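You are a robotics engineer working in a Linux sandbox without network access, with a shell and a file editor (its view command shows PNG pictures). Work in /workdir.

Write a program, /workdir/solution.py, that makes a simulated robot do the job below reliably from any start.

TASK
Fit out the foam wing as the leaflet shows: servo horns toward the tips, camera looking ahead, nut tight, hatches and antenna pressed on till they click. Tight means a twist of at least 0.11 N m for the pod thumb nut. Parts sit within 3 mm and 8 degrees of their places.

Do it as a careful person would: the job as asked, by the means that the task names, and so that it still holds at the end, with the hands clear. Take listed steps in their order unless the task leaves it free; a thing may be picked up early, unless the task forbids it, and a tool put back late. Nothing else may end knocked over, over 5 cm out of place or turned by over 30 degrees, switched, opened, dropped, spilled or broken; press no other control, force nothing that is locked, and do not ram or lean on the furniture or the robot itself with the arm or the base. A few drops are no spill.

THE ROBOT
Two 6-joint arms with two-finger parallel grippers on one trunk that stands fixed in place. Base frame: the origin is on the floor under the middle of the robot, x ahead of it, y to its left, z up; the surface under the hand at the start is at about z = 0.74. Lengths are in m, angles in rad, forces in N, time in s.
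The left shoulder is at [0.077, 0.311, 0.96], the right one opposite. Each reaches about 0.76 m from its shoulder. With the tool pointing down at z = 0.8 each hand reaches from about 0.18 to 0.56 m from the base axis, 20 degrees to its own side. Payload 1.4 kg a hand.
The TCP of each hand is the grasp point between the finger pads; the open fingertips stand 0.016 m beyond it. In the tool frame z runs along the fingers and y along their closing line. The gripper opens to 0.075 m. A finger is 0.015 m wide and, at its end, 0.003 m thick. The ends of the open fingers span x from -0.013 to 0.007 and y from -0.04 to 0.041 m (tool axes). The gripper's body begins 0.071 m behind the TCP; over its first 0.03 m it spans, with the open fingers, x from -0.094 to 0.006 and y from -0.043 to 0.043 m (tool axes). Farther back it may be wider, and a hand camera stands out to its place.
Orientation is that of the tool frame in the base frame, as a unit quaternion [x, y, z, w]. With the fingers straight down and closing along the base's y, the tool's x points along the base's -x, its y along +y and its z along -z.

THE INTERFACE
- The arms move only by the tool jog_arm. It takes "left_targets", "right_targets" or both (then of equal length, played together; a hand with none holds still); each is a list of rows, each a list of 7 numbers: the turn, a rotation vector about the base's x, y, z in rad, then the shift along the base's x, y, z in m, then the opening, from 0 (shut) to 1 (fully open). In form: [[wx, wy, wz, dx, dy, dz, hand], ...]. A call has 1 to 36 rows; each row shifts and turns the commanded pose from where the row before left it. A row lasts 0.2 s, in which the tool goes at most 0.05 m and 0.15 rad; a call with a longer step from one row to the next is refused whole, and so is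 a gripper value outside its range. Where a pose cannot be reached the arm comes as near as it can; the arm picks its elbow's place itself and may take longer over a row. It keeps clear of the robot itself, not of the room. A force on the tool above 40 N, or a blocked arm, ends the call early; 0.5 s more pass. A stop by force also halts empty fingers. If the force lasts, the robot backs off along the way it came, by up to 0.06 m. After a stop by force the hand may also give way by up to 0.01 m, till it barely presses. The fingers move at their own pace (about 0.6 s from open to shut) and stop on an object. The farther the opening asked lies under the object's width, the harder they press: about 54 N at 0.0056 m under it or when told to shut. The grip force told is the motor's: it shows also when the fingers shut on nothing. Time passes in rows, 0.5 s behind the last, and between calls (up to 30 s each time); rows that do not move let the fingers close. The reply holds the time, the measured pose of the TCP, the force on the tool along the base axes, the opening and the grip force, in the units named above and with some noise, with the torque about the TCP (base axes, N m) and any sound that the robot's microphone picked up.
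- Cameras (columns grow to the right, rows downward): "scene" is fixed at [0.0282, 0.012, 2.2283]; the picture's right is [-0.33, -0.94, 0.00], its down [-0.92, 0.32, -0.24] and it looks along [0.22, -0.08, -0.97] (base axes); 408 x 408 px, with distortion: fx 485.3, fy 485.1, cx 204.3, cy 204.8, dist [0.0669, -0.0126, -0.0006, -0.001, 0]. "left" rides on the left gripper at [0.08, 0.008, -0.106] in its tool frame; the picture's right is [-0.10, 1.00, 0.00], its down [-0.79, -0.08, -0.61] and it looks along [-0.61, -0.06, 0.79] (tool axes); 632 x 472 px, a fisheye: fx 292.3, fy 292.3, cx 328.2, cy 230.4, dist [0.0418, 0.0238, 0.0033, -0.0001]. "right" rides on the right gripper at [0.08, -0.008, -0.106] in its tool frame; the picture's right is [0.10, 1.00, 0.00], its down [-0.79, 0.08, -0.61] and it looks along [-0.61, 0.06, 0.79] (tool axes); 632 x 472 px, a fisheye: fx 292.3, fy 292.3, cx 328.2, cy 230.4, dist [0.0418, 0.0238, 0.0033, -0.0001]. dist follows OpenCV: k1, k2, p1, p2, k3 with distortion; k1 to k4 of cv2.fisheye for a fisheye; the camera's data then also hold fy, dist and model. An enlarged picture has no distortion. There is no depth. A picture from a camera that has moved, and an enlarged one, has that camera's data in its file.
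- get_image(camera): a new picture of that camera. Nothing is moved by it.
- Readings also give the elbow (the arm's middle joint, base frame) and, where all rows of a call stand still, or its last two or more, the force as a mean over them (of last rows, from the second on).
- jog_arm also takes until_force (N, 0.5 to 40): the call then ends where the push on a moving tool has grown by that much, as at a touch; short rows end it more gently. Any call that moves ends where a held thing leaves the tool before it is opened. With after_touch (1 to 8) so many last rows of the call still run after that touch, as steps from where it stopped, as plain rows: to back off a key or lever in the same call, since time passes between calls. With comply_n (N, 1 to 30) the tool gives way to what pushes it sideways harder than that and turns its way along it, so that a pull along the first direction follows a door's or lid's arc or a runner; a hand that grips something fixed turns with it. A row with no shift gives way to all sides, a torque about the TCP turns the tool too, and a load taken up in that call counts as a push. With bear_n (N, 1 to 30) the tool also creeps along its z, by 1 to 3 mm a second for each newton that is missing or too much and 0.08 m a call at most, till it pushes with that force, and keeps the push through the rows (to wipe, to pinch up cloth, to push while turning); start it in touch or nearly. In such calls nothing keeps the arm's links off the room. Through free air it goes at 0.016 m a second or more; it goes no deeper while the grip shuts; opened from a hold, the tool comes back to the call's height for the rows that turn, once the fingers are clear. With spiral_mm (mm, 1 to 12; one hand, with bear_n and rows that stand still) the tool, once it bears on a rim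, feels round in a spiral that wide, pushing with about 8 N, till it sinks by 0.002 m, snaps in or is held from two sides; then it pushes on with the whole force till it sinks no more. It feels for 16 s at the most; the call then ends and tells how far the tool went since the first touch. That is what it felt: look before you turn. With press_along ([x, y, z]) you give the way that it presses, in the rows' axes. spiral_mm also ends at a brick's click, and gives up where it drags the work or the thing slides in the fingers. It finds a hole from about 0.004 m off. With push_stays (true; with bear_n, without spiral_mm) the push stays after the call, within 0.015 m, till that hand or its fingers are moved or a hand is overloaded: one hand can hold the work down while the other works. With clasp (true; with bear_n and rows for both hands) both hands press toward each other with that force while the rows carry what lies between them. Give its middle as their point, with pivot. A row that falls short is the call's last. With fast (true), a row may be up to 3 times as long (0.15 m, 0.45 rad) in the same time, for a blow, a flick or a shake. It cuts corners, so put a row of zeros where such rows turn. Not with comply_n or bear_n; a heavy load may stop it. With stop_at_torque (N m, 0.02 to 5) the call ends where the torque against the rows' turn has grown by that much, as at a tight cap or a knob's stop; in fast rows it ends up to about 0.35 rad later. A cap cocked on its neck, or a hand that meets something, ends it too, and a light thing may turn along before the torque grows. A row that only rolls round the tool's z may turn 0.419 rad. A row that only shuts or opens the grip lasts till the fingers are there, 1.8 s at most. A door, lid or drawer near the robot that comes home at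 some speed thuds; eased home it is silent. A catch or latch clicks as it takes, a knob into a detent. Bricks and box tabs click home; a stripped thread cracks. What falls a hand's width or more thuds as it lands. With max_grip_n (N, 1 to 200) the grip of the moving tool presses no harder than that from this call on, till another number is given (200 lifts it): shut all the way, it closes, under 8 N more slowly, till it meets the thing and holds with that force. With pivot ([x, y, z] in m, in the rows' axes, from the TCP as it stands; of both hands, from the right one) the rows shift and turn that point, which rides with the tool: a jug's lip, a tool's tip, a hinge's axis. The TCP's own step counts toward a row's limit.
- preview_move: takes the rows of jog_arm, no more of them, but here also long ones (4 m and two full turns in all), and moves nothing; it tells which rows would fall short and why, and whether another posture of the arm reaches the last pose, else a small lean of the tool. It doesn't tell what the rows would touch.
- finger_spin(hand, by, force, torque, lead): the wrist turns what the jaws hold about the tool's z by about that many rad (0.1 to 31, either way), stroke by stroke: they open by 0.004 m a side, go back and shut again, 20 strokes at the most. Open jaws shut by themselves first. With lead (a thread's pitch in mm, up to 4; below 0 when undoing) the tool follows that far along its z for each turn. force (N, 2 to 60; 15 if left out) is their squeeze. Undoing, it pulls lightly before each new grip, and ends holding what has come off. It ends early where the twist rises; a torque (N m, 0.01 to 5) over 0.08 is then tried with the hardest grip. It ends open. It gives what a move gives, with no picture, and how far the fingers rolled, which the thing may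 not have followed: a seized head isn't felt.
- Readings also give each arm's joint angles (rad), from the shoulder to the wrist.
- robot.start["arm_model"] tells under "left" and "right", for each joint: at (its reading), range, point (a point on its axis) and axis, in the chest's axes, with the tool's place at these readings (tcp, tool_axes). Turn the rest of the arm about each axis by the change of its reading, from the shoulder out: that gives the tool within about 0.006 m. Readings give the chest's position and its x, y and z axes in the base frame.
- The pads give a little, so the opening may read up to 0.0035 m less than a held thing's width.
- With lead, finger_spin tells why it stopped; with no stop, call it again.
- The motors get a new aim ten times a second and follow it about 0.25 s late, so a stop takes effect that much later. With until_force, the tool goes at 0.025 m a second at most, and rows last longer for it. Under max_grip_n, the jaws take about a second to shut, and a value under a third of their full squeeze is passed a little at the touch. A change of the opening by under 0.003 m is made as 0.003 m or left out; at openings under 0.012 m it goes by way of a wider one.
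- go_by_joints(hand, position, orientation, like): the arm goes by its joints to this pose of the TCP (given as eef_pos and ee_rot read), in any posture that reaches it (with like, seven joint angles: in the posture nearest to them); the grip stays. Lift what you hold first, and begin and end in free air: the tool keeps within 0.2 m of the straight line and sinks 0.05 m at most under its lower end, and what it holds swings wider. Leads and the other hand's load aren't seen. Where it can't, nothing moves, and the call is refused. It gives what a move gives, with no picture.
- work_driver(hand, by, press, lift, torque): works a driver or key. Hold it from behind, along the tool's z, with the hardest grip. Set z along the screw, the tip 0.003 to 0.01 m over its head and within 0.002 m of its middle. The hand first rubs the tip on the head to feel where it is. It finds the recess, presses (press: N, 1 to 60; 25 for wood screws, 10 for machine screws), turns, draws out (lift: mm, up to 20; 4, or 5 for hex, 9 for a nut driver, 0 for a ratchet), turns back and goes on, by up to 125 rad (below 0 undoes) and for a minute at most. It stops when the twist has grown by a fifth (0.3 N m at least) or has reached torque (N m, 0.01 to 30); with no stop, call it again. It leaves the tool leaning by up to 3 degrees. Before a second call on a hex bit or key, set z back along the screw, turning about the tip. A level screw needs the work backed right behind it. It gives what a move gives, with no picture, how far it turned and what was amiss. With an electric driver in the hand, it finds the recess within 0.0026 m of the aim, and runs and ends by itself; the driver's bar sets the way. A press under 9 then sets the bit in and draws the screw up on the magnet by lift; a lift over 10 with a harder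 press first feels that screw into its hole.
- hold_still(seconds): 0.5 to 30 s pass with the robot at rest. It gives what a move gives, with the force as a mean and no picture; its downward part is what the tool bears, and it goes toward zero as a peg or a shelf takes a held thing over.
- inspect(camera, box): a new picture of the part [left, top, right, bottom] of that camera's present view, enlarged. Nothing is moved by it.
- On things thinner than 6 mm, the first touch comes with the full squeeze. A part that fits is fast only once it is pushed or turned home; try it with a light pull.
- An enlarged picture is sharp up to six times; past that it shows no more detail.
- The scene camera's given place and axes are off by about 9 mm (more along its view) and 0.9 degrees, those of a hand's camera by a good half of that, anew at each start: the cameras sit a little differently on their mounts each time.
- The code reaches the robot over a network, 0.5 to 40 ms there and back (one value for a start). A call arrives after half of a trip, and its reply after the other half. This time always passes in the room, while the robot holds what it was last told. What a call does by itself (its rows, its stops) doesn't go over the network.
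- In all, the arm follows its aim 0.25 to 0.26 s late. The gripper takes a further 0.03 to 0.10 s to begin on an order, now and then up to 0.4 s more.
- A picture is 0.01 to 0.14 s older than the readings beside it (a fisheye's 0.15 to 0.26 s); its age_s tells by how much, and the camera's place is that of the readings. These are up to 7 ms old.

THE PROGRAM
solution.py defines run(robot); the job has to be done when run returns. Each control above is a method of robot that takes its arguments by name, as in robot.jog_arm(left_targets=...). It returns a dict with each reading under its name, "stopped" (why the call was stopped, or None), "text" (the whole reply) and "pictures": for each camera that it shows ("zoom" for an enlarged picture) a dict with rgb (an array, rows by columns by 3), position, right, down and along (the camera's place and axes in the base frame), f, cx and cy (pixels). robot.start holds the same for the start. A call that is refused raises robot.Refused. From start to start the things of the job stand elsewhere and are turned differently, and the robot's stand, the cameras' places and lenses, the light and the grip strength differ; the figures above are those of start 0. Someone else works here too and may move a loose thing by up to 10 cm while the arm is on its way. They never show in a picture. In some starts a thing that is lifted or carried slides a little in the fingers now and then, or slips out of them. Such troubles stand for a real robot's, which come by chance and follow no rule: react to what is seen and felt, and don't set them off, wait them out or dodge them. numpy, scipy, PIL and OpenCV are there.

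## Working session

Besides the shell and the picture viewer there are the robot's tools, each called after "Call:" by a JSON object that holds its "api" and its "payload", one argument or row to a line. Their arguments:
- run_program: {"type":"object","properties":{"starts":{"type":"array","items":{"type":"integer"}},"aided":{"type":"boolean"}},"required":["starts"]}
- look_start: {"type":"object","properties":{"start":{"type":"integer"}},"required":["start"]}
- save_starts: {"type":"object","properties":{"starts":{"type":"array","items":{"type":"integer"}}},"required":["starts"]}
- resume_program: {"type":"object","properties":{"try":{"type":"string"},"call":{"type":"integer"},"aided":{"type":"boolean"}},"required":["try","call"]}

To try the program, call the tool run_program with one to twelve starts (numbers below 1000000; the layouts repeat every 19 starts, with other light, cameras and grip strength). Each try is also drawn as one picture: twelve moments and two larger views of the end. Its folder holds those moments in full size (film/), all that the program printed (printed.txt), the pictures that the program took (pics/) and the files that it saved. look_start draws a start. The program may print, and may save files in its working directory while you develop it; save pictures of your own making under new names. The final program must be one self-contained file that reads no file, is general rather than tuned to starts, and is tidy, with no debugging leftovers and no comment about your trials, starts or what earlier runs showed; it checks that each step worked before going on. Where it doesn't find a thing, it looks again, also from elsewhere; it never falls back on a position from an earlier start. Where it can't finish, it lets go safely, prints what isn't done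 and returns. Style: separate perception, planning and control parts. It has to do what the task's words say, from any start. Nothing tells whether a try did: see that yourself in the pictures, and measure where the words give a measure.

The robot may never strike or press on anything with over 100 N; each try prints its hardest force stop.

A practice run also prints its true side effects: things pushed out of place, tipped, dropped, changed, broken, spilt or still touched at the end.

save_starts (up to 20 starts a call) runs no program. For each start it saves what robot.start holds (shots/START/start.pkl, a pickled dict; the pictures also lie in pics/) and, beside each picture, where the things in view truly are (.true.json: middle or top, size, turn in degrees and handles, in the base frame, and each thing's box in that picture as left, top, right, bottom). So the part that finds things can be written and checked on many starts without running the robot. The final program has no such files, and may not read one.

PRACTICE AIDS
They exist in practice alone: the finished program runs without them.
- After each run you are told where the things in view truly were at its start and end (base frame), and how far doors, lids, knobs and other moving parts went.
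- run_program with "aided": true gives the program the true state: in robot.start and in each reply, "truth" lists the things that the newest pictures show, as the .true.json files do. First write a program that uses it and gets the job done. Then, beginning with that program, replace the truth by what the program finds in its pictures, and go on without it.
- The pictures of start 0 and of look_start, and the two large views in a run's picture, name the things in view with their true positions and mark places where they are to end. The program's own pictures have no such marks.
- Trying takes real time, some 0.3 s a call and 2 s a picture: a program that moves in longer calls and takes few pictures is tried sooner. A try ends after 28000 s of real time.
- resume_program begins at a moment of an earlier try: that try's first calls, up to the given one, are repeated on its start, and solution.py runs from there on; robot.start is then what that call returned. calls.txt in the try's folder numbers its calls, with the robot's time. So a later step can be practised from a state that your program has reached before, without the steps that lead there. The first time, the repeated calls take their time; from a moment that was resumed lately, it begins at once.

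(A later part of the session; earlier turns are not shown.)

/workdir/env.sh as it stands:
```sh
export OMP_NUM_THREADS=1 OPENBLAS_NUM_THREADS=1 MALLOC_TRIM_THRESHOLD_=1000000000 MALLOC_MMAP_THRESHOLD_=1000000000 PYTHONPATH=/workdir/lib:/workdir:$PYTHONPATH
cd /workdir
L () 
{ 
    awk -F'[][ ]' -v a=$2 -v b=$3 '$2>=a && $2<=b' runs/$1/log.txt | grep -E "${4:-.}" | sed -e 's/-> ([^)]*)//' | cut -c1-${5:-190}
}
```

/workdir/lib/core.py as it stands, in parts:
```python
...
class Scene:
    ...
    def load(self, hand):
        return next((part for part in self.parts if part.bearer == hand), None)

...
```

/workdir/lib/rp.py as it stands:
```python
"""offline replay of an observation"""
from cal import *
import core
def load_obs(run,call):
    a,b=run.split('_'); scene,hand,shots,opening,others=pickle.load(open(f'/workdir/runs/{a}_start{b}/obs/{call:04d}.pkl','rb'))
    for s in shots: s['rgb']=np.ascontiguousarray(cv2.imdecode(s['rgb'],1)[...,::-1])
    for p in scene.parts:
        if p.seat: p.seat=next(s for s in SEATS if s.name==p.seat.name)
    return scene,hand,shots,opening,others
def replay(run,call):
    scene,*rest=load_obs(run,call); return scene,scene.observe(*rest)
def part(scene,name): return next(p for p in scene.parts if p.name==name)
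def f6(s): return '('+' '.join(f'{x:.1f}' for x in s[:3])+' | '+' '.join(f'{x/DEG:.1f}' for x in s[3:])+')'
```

```bash
cd /workdir; cat src/j_arm.py; cat t10.py
```

```text
# ======================================================================================
# Control: the arms and their cameras
# ======================================================================================


class Trouble(Exception):
    """A step did not work as planned."""


class Rig:
    """The robot, with what is known of it and of the scene."""

    def __init__(self, robot):
        self.robot, self.reply, self.clicks = robot, robot.start, 0
        chest = np.array(robot.start["chest position"])
        kinematics = {hand: Kinematics(robot.start["arm_model"][hand], chest) for hand in HANDS}
        mounts = {hand: inv(tool_pose(robot.start, hand)) @ camera_pose(robot.start["pictures"][hand]) for hand in HANDS}
        self.calibration = Calibration(kinematics, dict(mounts), ["wing"] + [tray.name for tray in TRAYS.values()])
        self.scene = Scene(self.calibration, mounts)
        self.planner = Planner(self.scene)
        self.arms = {hand: Arm(self, hand, Picture(robot.start["pictures"][hand])) for hand in HANDS}

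    def call(self, control, **arguments):
        try:
            reply = getattr(self.robot, control)(**arguments)
        except self.robot.Refused as refusal:
            raise Trouble(f"{control} was refused: {refusal}") from refusal
        if "left_eef_pos" in reply:
            self.reply = reply
        self.clicks += any("heard" in line and ("click" in line or "snap" in line) for line in reply["text"].splitlines())
        return reply


class Arm:
    """One arm.  Poses are true ones; the calibration turns them into what the motors read."""
    ROW_SHIFT, ROW_TURN, MOST_ROWS = 45.0, 0.14, 36

    def __init__(self, rig, hand, lens):
        self.rig, self.hand, self.lens = rig, hand, lens
        self.opening = FULL_OPENING     # as last asked for
        self.grip_width = 0.0           # of what the fingers hold

    @property
    def other(self):
        return next(arm for arm in self.rig.arms.values() if arm is not self)

    @property
    def read(self):
        return tool_pose(self.rig.reply, self.hand)

    @property
    def tool(self):
        return self.rig.calibration.tool(self.hand, self.read)

    @property
    def width(self):
        return 1000 * self.rig.reply[f"{self.hand}_gripper_width"]

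    @property
    def force(self):
        return np.array(self.rig.reply[f"{self.hand}_contact_force"])

    def as_obstacles(self):
        part = self.rig.scene.load(self.hand)
        load = [(part.kind.shape, self.tool @ part.frame)] if part else []
        return arm_obstacles(self.rig.calibration.kinematics[self.hand], self.tool, self.width) + load

    def jog(self, steps, **options):
        """Sends steps (shift, rotation vector) as rows; tells why they were stopped, if they were."""
        rows = [[*map(float, step[3:]), *(float(value) / 1000 for value in step[:3]), self.opening / FULL_OPENING] for step in steps]
        for first in range(0, len(rows), self.MOST_ROWS):
            reply = self.rig.call("jog_arm", **{f"{self.hand}_targets": rows[first:first + self.MOST_ROWS]}, **options)
            self.mind_load()
            if reply["stopped"]:
                return reply["stopped"]
        return None

    def mind_load(self):
        part = self.rig.scene.load(self.hand)
        if part and self.width < max(0.4 * self.grip_width, self.grip_width - 12):
            self.rig.scene.lose(part, self.tool[:3, 3])
            raise Trouble(f"the {part.name} slipped out of the fingers")

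    def steps_through(self, tools, stride, swing):
        """Even steps from where the arm is through a list of poses."""
        reads = np.array([self.read, *self.rig.calibration.reading(self.hand, np.array(tools))])
        turns = Rotation.from_matrix(reads[:, :3, :3])
        effort = np.maximum(np.linalg.norm(np.diff(reads[:, :3, 3], axis=0), axis=1) / stride,
                            (turns[1:] * turns[:-1].inv()).magnitude() / swing)
        along = np.r_[0, np.cumsum(effort + 1e-6)]
        marks = np.linspace(0, along[-1], math.ceil(along[-1]) + 1)
        places, turns = np.c_[[np.interp(marks, along, column) for column in reads[:, :3, 3].T]].T, Slerp(along, turns)(marks)
        return np.c_[np.diff(places, axis=0), (turns[1:] * turns[:-1].inv()).as_rotvec()]

    def move(self, *tools, stride=ROW_SHIFT, swing=ROW_TURN, **options):
        return self.jog(self.steps_through(tools, stride, swing), **options)

    def settle(self, tool, tolerance, tries=3):
        """Corrects the arm's place until the fingertips are within a tolerance of where they should be."""
        for _ in range(tries):
            distance, angle = gap(self.tool @ shift(0, 0, TIP), tool @ shift(0, 0, TIP))
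            if distance < tolerance and angle < 0.02 * tolerance:
                break
            self.move(tool)

    def route(self, goal):
        return self.rig.planner.route(self.hand, self.tool, goal, max(self.width, self.opening), self.other.as_obstacles())

    def travel(self, goal):
        """Goes to a pose by a route that is clear of everything."""
        if max(gap(self.tool, goal) * np.array([1, 100])) < 4:
            return
        route = self.route(goal)
        if route is None:
            raise Trouble(f"there is no free way for the {self.hand} arm")
        stopped = self.move(*route)
        if stopped or max(gap(self.tool, goal) * np.array([1, 100])) > 25:
            raise Trouble(f"the {self.hand} arm did not arrive: {stopped or 'it fell short'}")

    def park(self):
        if gap(self.tool, goal := self.rig.planner.parking(self.hand))[0] > 20:
            self.travel(goal)

    def set_opening(self, opening, **options):
        self.opening = float(np.clip(opening, 0, FULL_OPENING))
        self.jog([np.zeros(6)], **options)

    def press_down(self, force):
        """Presses straight down until the force is reached; tells whether something clicked."""
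        clicks = self.rig.clicks
        self.jog([np.r_[0, 0, -5, 0, 0, 0]] * math.ceil(force * 0.6 + 2), until_force=force)
        self.rig.calibration.shake(self.hand)
        return self.rig.clicks > clicks

    def feel_in(self, force):
        """Feels a held part onto its post and presses it; tells whether something clicked."""
        clicks = self.rig.clicks
        self.jog([np.zeros(6)] * 8, bear_n=force, spiral_mm=3)
        self.press_down(2)
        return self.rig.clicks > clicks

    def rolls(self, way, tool=None):
        return self.rig.planner.rolls(self.hand, self.tool if tool is None else tool, way, self.width, self.other.as_obstacles())

    def shoot(self, *focuses):
        """A picture, and an enlarged one of each (point, radius)."""
        time.sleep(0.35)        # pictures are older than the readings
        shots = [self.rig.call("get_image", camera=self.hand)["pictures"][self.hand]]
        back = inv(self.rig.calibration.camera(self.hand, self.read))
        for point, radius in focuses:
            local = apply(back, point)
            if self.lens.holds(local):
                half = int(np.clip(radius / self.lens.pixel_size(local), 53, 200))
                centre = np.clip(self.lens.project(local), half, self.lens.size - half).astype(int)
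                box = [*(centre - half).tolist(), *(centre + half).tolist()]
                shots.insert(0, self.rig.call("inspect", camera=self.hand, box=box)["pictures"]["zoom"])
        return shots

    def look(self, *focuses):
        return self.rig.scene.observe(self.hand, self.shoot(*focuses), self.width, self.other.as_obstacles())

    def look_at(self, point, distance, focuses, used=(), along=-Z):
        """Goes to where the camera sees a point well and looks; gives None if there is no such place."""
        others = self.other.as_obstacles()
        choices = [self.rig.planner.viewpoint(self.hand, point, distance * farther, others, used, along) + (farther,)
                   for farther in (1, 1.25, 1.6, 2)]
        for _, tool, _ in sorted(choices, key=lambda choice: choice[0] + 2.5 * choice[2]):
            if tool is not None and self.route(tool) is not None:
                self.travel(tool)
                return self.look(*focuses)
        return None

    def rise(self, height, way=Z):
        goal = shift(*height * way) @ self.tool
        for _ in range(3):
            self.move(goal, stride=15)
            if (goal - self.tool)[:3, 3] @ way < 12:
                break
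from rp import *
import re,glob,random,sys
random.seed(1); cases=[]
for f in sorted(glob.glob('runs/0[12][0-9]_start*/log.txt')):
    if f[5:8]<'019': continue
    for l in open(f):
        m=re.search(r'load (\S+) \(([^)]*)\)',l)
        if not m: continue
        v=[float(x) for x in m[2].replace('|','').split()]
        if float(m[1])>0.55 and max(map(abs,v[3:]))<2 and max(map(abs,v[:3]))<2.5: cases.append((f[5:8]+'_'+f.split('start')[1].split('/')[0],int(l.split()[0][1:])))
random.shuffle(cases); bad=[('019_0',137),('019_1',81),('019_4',334),('019_9',310),('021_1',30)]
res=[]; count={}
for run,c in (bad+cases)[int(sys.argv[1])::2]:
    try: scene,hand,shots,opening,others=load_obs(run,c)
    except Exception as e: continue
    part=scene.load(hand)
    if part.kind.thin or (part.name in('nut','antenna') and run<'024'): continue
    if (run,c) not in bad:
        count[part.name]=count.get(part.name,0)+1
        if count[part.name]>4: continue
    C=scene.calibration; read=camera_pose(shots[-1])@inv(scene.nominal_mounts[hand]); cam=C.camera(hand,read); mount=C.mount(hand)
    view=View([Picture(s,scene.balance.get(hand,(1,1,1))) for s in shots],cam,[(fingers(round(opening)),inv(C.mounts[hand]),1)],hand,read)
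    blockers=view.blockers+[(WING_BODY,inv(cam)@scene.wing,-1)]
    def fit_from(base,slip,slide,swing,reaches):
        g=slipped(base,slip); return fit_shape(view.pictures,part.kind.shape,inv(mount)@g,held_doubt(g,slide,swing),reaches,blockers)
    true=mount@fit_from(part.frame,np.zeros(6),1.5,3,(2.5,1.2,0.7)).frame
    for k,off in enumerate([np.zeros(6)]+([] if (run,c) in bad else [np.array([random.uniform(-3,3),0,-random.uniform(2,5),0,random.uniform(-6,6)*DEG,0]),np.array([0,0,-1,0,random.choice((-1,1))*random.uniform(10,30)*DEG,0])])):
        base=slipped(true,off); rows=[]
        for j,f in enumerate([fit_from(base,np.zeros(6),1.5,3,(2.5,1.2,0.7))]+[fit_from(base,s,3,8,(4,2.5,1.2,0.7)) for s in SLIPS]):
            fr=mount@f.frame; s=slip_between(base,fr); e=np.linalg.norm(apply(fr,part.kind.shape.corners)-apply(true,part.kind.shape.corners),axis=1).max()
            if j and any(abs(e-r[5])<0.15 and abs(f.support-r[0])<0.02 for r in rows[1:]): continue
            rows.append((f.support,colour_score(view,part.kind,cam@f.frame),f.seen,np.linalg.norm(s[:3]),abs(s[4])/DEG,e))
        res.append((run,c,part.name,k,part.score,np.array(rows)))
pickle.dump(res,open(f'slip{sys.argv[1]}.pkl','wb')); print(len(res),count)
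```

```bash
cd /workdir; source env.sh; cat > t11.py <<'E'
import pickle,numpy as np,itertools
R=pickle.load(open('slip0.pkl','rb'))+pickle.load(open('slip1.pkl','rb'))
def ev(trigger,base,ka,ks,kc,verbose=False):
    out={0:[0,0],1:[0,0],2:[0,0]}; bad=[]
    for run,c,name,k,score,rows in R:
        n=rows[0]; best=n
        if n[0]<score-trigger:
            val=rows[1:,0]+kc*rows[1:,1]-ka*rows[1:,4]-ks*rows[1:,3]
            j=val.argmax()
            if val[j]>n[0]+kc*n[1]+base: best=rows[1+j]
        ok=best[5]<1.0
        out[k][0]+=ok; out[k][1]+=1
        if not ok: bad.append((run,c,name,k,round(score,2),n.round(2).tolist(),best.round(2).tolist()))
    if verbose:
        for b in bad: print(b)
    return out
print('now',ev(0.08,0.05,0,0,0))
res=[]
for t,b,ka,ks,kc in itertools.product((-1,0.0,0.04,0.08),(0.0,0.02,0.05),(0,0.002,0.004,0.006),(0,0.005,0.01),(0,0.15,0.3,0.5)):
    o=ev(t,b,ka,ks,kc); res.append((4*(o[0][1]-o[0][0])+(o[1][1]-o[1][0])+(o[2][1]-o[2][0]),t,b,ka,ks,kc,o))
res.sort(key=lambda r:r[0])
for r in res[:12]: print(r)
for r in [r for r in res if r[1]==0.08][:4]: print(r)
ev(*res[0][1:6],True)
E
python3 t11.py | cut -c1-220 | head -70
```

```text
now {0: [np.int64(103), 107], 1: [np.int64(64), 102], 2: [np.int64(63), 102]}
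(np.int64(83), 0.04, 0.02, 0, 0.01, 0.15, {0: [np.int64(104), 107], 1: [np.int64(64), 102], 2: [np.int64(69), 102]})
(np.int64(84), 0.04, 0.0, 0.002, 0.005, 0.15, {0: [np.int64(104), 107], 1: [np.int64(65), 102], 2: [np.int64(67), 102]})
(np.int64(84), 0.04, 0.0, 0.002, 0.005, 0.3, {0: [np.int64(104), 107], 1: [np.int64(66), 102], 2: [np.int64(66), 102]})
(np.int64(84), 0.04, 0.0, 0.002, 0.01, 0, {0: [np.int64(104), 107], 1: [np.int64(64), 102], 2: [np.int64(68), 102]})
(np.int64(84), 0.04, 0.02, 0, 0.01, 0, {0: [np.int64(104), 107], 1: [np.int64(63), 102], 2: [np.int64(69), 102]})
(np.int64(85), 0.04, 0.0, 0.002, 0.01, 0.15, {0: [np.int64(104), 107], 1: [np.int64(63), 102], 2: [np.int64(68), 102]})
(np.int64(85), 0.04, 0.0, 0.002, 0.01, 0.3, {0: [np.int64(104), 107], 1: [np.int64(63), 102], 2: [np.int64(68), 102]})
(np.int64(85), 0.04, 0.02, 0.002, 0.01, 0, {0: [np.int64(104), 107], 1: [np.int64(64), 102], 2: [np.int64(67), 102]})
(np.int64(86), 0.04, 0.0, 0.002, 0.005, 0.5, {0: [np.int64(103), 107], 1: [np.int64(68), 102], 2: [np.int64(66), 102]})
(np.int64(86), 0.04, 0.0, 0.002, 0.01, 0.5, {0: [np.int64(104), 107], 1: [np.int64(65), 102], 2: [np.int64(65), 102]})
(np.int64(86), 0.04, 0.02, 0.002, 0.005, 0.3, {0: [np.int64(104), 107], 1: [np.int64(66), 102], 2: [np.int64(64), 102]})
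(np.int64(86), 0.04, 0.02, 0.002, 0.005, 0.5, {0: [np.int64(104), 107], 1: [np.int64(66), 102], 2: [np.int64(64), 102]})
(np.int64(87), 0.08, 0.0, 0.002, 0.01, 0, {0: [np.int64(104), 107], 1: [np.int64(63), 102], 2: [np.int64(66), 102]})
(np.int64(87), 0.08, 0.02, 0, 0.01, 0, {0: [np.int64(104), 107], 1: [np.int64(63), 102], 2: [np.int64(66), 102]})
(np.int64(87), 0.08, 0.02, 0, 0.01, 0.15, {0: [np.int64(104), 107], 1: [np.int64(63), 102], 2: [np.int64(66), 102]})
(np.int64(87), 0.08, 0.02, 0.002, 0.01, 0, {0: [np.int64(104), 107], 1: [np.int64(63), 102], 2: [np.int64(66), 102]})
('019_0', 137, 'autopilot', 0, 0.75, [0.63, 0.53, 105.88, 0.05, 0.08, 0.08], [0.78, 0.7, 96.8, 3.95, 21.18, 8.55])
('019_4', 334, 'receiver', 0, 0.75, [0.4, -0.05, 54.25, 0.34, 0.29, 0.41], [0.71, 0.09, 33.56, 7.15, 56.48, 23.21])
('019_1', 173, 'transmitter', 1, 0.0, [0.76, 0.78, 92.1, 1.85, 3.76, 1.14], [0.76, 0.78, 92.1, 1.85, 3.76, 1.14])
('019_1', 173, 'transmitter', 2, 0.0, [0.72, 0.78, 91.72, 1.84, 7.64, 4.64], [0.72, 0.78, 91.72, 1.84, 7.64, 4.64])
('019_7', 381, 'transmitter', 2, np.float64(0.7), [0.68, 0.72, 93.4, 1.78, 5.28, 7.71], [0.68, 0.72, 93.4, 1.78, 5.28, 7.71])
('026_0', 30, 'transmitter', 2, 0.75, [0.78, 0.84, 96.31, 1.1, 8.1, 1.8], [0.78, 0.84, 96.31, 1.1, 8.1, 1.8])
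('026_0', 95, 'nut', 2, 0.75, [0.75, 0.71, 64.24, 0.32, 18.54, 1.54], [0.75, 0.71, 64.24, 0.32, 18.54, 1.54])
('019_0', 482, 'servo', 1, np.float64(0.83), [0.8, 0.35, 89.7, 2.85, 1.93, 1.25], [0.8, 0.35, 89.7, 2.85, 1.93, 1.25])
('019_0', 482, 'servo', 2, np.float64(0.83), [0.81, 0.35, 88.28, 0.21, 11.87, 1.26], [0.81, 0.35, 88.28, 0.21, 11.87, 1.26])
('026_6', 109, 'nut', 1, np.float64(0.67), [0.64, 0.67, 68.64, 3.0, 4.27, 1.87], [0.64, 0.67, 68.64, 3.0, 4.27, 1.87])
('019_9', 274, 'satellite', 2, np.float64(0.65), [0.63, 0.34, 85.66, 2.9, 0.94, 9.41], [0.63, 0.34, 85.66, 2.9, 0.94, 9.41])
('019_7', 289, 'motor driver', 1, np.float64(0.88), [0.9, 0.53, 29.8, 1.8, 0.12, 4.96], [0.9, 0.53, 29.8, 1.8, 0.12, 4.96])
('019_7', 289, 'motor driver', 2, np.float64(0.88), [0.34, 0.55, 29.8, 0.32, 0.13, 8.01], [0.9, 0.56, 29.8, 0.53, 28.96, 1.55])
('026_6', 454, 'tail hatch', 1, np.float64(0.74), [0.68, 0.71, 202.6, 3.44, 1.98, 1.67], [0.68, 0.71, 202.6, 3.44, 1.98, 1.67])
('026_6', 454, 'tail hatch', 2, np.float64(0.74), [0.41, 0.61, 165.62, 3.69, 0.61, 20.69], [0.68, 0.72, 202.6, 0.84, 27.73, 1.22])
('026_6', 117, 'nut', 1, np.float64(0.65), [0.61, 0.63, 70.03, 3.01, 0.18, 2.62], [0.61, 0.63, 70.03, 3.01, 0.18, 2.62])
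('027_1', 81, 'antenna', 1, 0.75, [0.79, 0.78, 127.18, 3.9, 0.46, 1.51], [0.79, 0.78, 127.18, 3.9, 0.46, 1.51])
('027_1', 81, 'antenna', 2, 0.75, [0.8, 0.79, 129.56, 0.94, 0.07, 3.63], [0.8, 0.79, 129.56, 0.94, 0.07, 3.63])
('019_9', 90, 'motor driver', 1, np.float64(0.87), [0.86, 0.49, 50.24, 2.3, 0.69, 3.75], [0.86, 0.49, 50.24, 2.3, 0.69, 3.75])
('019_9', 90, 'motor driver', 2, np.float64(0.87), [0.71, 0.4, 44.28, 1.96, 1.25, 8.26], [0.88, 0.49, 47.26, 1.06, 19.6, 1.49])
('019_7', 136, 'servo', 1, np.float64(0.85), [0.84, 0.81, 97.79, 4.08, 2.12, 1.73], [0.84, 0.81, 97.79, 4.08, 2.12, 1.73])
('019_7', 136, 'servo', 2, np.float64(0.85), [0.74, 0.76, 100.61, 1.32, 7.57, 3.14], [0.86, 0.84, 87.74, 1.84, 19.61, 1.4])
('019_9', 30, 'motor driver', 1, np.float64(0.85), [0.85, 0.49, 50.24, 1.2, 0.08, 3.33], [0.85, 0.49, 50.24, 1.2, 0.08, 3.33])
('026_6', 451, 'tail hatch', 2, 0.0, [0.21, 0.76, 206.56, 2.3, 4.17, 8.93], [0.21, 0.76, 206.56, 2.3, 4.17, 8.93])
('019_9', 40, 'motor driver', 1, np.float64(0.87), [0.85, 0.48, 50.24, 1.99, 1.74, 3.34], [0.85, 0.48, 50.24, 1.99, 1.74, 3.34])
('019_9', 40, 'motor driver', 2, np.float64(0.87), [0.85, 0.43, 44.28, 1.66, 5.31, 6.98], [0.85, 0.43, 44.28, 1.66, 5.31, 6.98])
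('027_5', 222, 'camera', 1, np.float64(0.74), [0.73, 0.56, 147.69, 3.95, 4.0, 1.41], [0.73, 0.56, 147.69, 3.95, 4.0, 1.41])
('019_4', 187, 'autopilot', 1, np.float64(0.83), [0.81, 0.61, 62.47, 2.78, 4.46, 1.45], [0.81, 0.61, 62.47, 2.78, 4.46, 1.45])
('019_4', 213, 'autopilot', 1, np.float64(0.84), [0.83, 0.64, 99.83, 3.85, 0.77, 1.02], [0.83, 0.64, 99.83, 3.85, 0.77, 1.02])
('019_1', 49, 'receiver', 1, np.float64(0.52), [0.32, 0.16, 49.85, 0.71, 0.87, 6.24], [0.71, 0.21, 18.27, 6.17, 44.95, 19.72])
('019_1', 49, 'receiver', 2, np.float64(0.52), [0.51, 0.18, 27.09, 0.76, 0.8, 6.4], [0.51, 0.18, 27.09, 0.76, 0.8, 6.4])
('019_1', 64, 'receiver', 1, np.float64(0.59), [0.56, 0.03, 57.18, 0.97, 0.77, 4.14], [0.56, 0.03, 57.18, 0.97, 0.77, 4.14])
('019_1', 64, 'receiver', 2, np.float64(0.59), [0.59, 0.07, 55.72, 0.77, 1.1, 4.95], [0.59, 0.07, 55.72, 0.77, 1.1, 4.95])
('019_9', 300, 'satellite', 2, np.float64(0.72), [0.51, 0.31, 69.4, 1.35, 0.91, 5.29], [0.62, 0.38, 68.3, 2.8, 15.83, 10.2])
('019_4', 41, 'satellite', 2, np.float64(0.71), [0.72, 0.37, 78.95, 0.44, 8.89, 1.12], [0.72, 0.37, 78.95, 0.44, 8.89, 1.12])
('019_1', 70, 'receiver', 1, np.float64(0.59), [0.39, 0.14, 49.85, 0.73, 0.69, 4.41], [0.75, 0.23, 16.8, 6.38, 39.31, 17.97])
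('019_1', 70, 'receiver', 2, np.float64(0.59), [0.49, 0.22, 43.98, 1.66, 1.43, 8.44], [0.64, 0.2, 27.12, 4.89, 12.85, 7.41])
('019_7', 205, 'motor driver', 0, 0.75, [0.86, 0.69, 59.6, 1.01, 0.1, 1.02], [0.86, 0.69, 59.6, 1.01, 0.1, 1.02])
('019_7', 205, 'motor driver', 1, 0.75, [0.84, 0.68, 59.6, 2.65, 1.7, 1.93], [0.84, 0.68, 59.6, 2.65, 1.7, 1.93])
('019_7', 205, 'motor driver', 2, 0.75, [0.86, 0.7, 61.07, 1.99, 0.09, 2.31], [0.86, 0.7, 61.07, 1.99, 0.09, 2.31])
('019_4', 66, 'satellite', 2, np.float64(0.7), [0.68, 0.32, 104.09, 1.23, 11.04, 1.11], [0.68, 0.32, 104.09, 1.23, 11.04, 1.11])
('019_4', 76, 'satellite', 2, np.float64(0.72), [0.74, 0.33, 107.23, 0.68, 7.74, 3.87], [0.74, 0.33, 107.23, 0.68, 7.74, 3.87])
('019_1', 110, 'transmitter', 2, 0.75, [0.76, 0.8, 88.66, 1.8, 3.79, 3.67], [0.76, 0.8, 88.66, 1.8, 3.79, 3.67])
('019_0', 460, 'servo', 1, np.float64(0.83), [0.78, 0.36, 89.7, 3.09, 3.74, 1.77], [0.78, 0.36, 89.7, 3.09, 3.74, 1.77])
('019_0', 438, 'servo', 1, np.float64(0.83), [0.82, 0.37, 88.28, 2.18, 0.54, 1.26], [0.82, 0.37, 88.28, 2.18, 0.54, 1.26])
('019_7', 177, 'servo', 1, np.float64(0.85), [0.85, 0.81, 93.54, 3.86, 2.59, 1.25], [0.85, 0.81, 93.54, 3.86, 2.59, 1.25])
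('019_4', 198, 'autopilot', 1, np.float64(0.84), [0.81, 0.59, 62.47, 3.99, 0.59, 1.53], [0.81, 0.59, 62.47, 3.99, 0.59, 1.53])
('019_1', 29, 'receiver', 1, 0.75, [0.35, 0.1, 51.32, 0.81, 0.07, 4.85], [0.75, 0.22, 55.72, 3.47, 0.78, 2.47])
('019_7', 366, 'transmitter', 1, np.float64(0.76), [0.69, 0.75, 62.76, 2.96, 3.41, 1.99], [0.69, 0.75, 62.76, 2.96, 3.41, 1.99])
('019_7', 366, 'transmitter', 2, np.float64(0.76), [0.7, 0.78, 61.34, 3.11, 2.56, 7.3], [0.7, 0.78, 61.34, 3.11, 2.56, 7.3])
('027_2', 59, 'transmitter', 1, np.float64(0.79), [0.82, 0.86, 65.75, 2.61, 0.43, 1.72], [0.82, 0.86, 65.75, 2.61, 0.43, 1.72])
('021_13', 64, 'transmitter', 1, np.float64(0.75), [0.36, 0.77, 59.98, 1.59, 2.37, 3.17], [0.74, 0.81, 56.64, 4.9, 3.85, 1.38])
('021_13', 64, 'transmitter', 2, np.float64(0.75), [0.57, 0.7, 56.0, 1.18, 2.59, 7.77], [0.74, 0.8, 56.64, 1.57, 25.51, 1.26])
```

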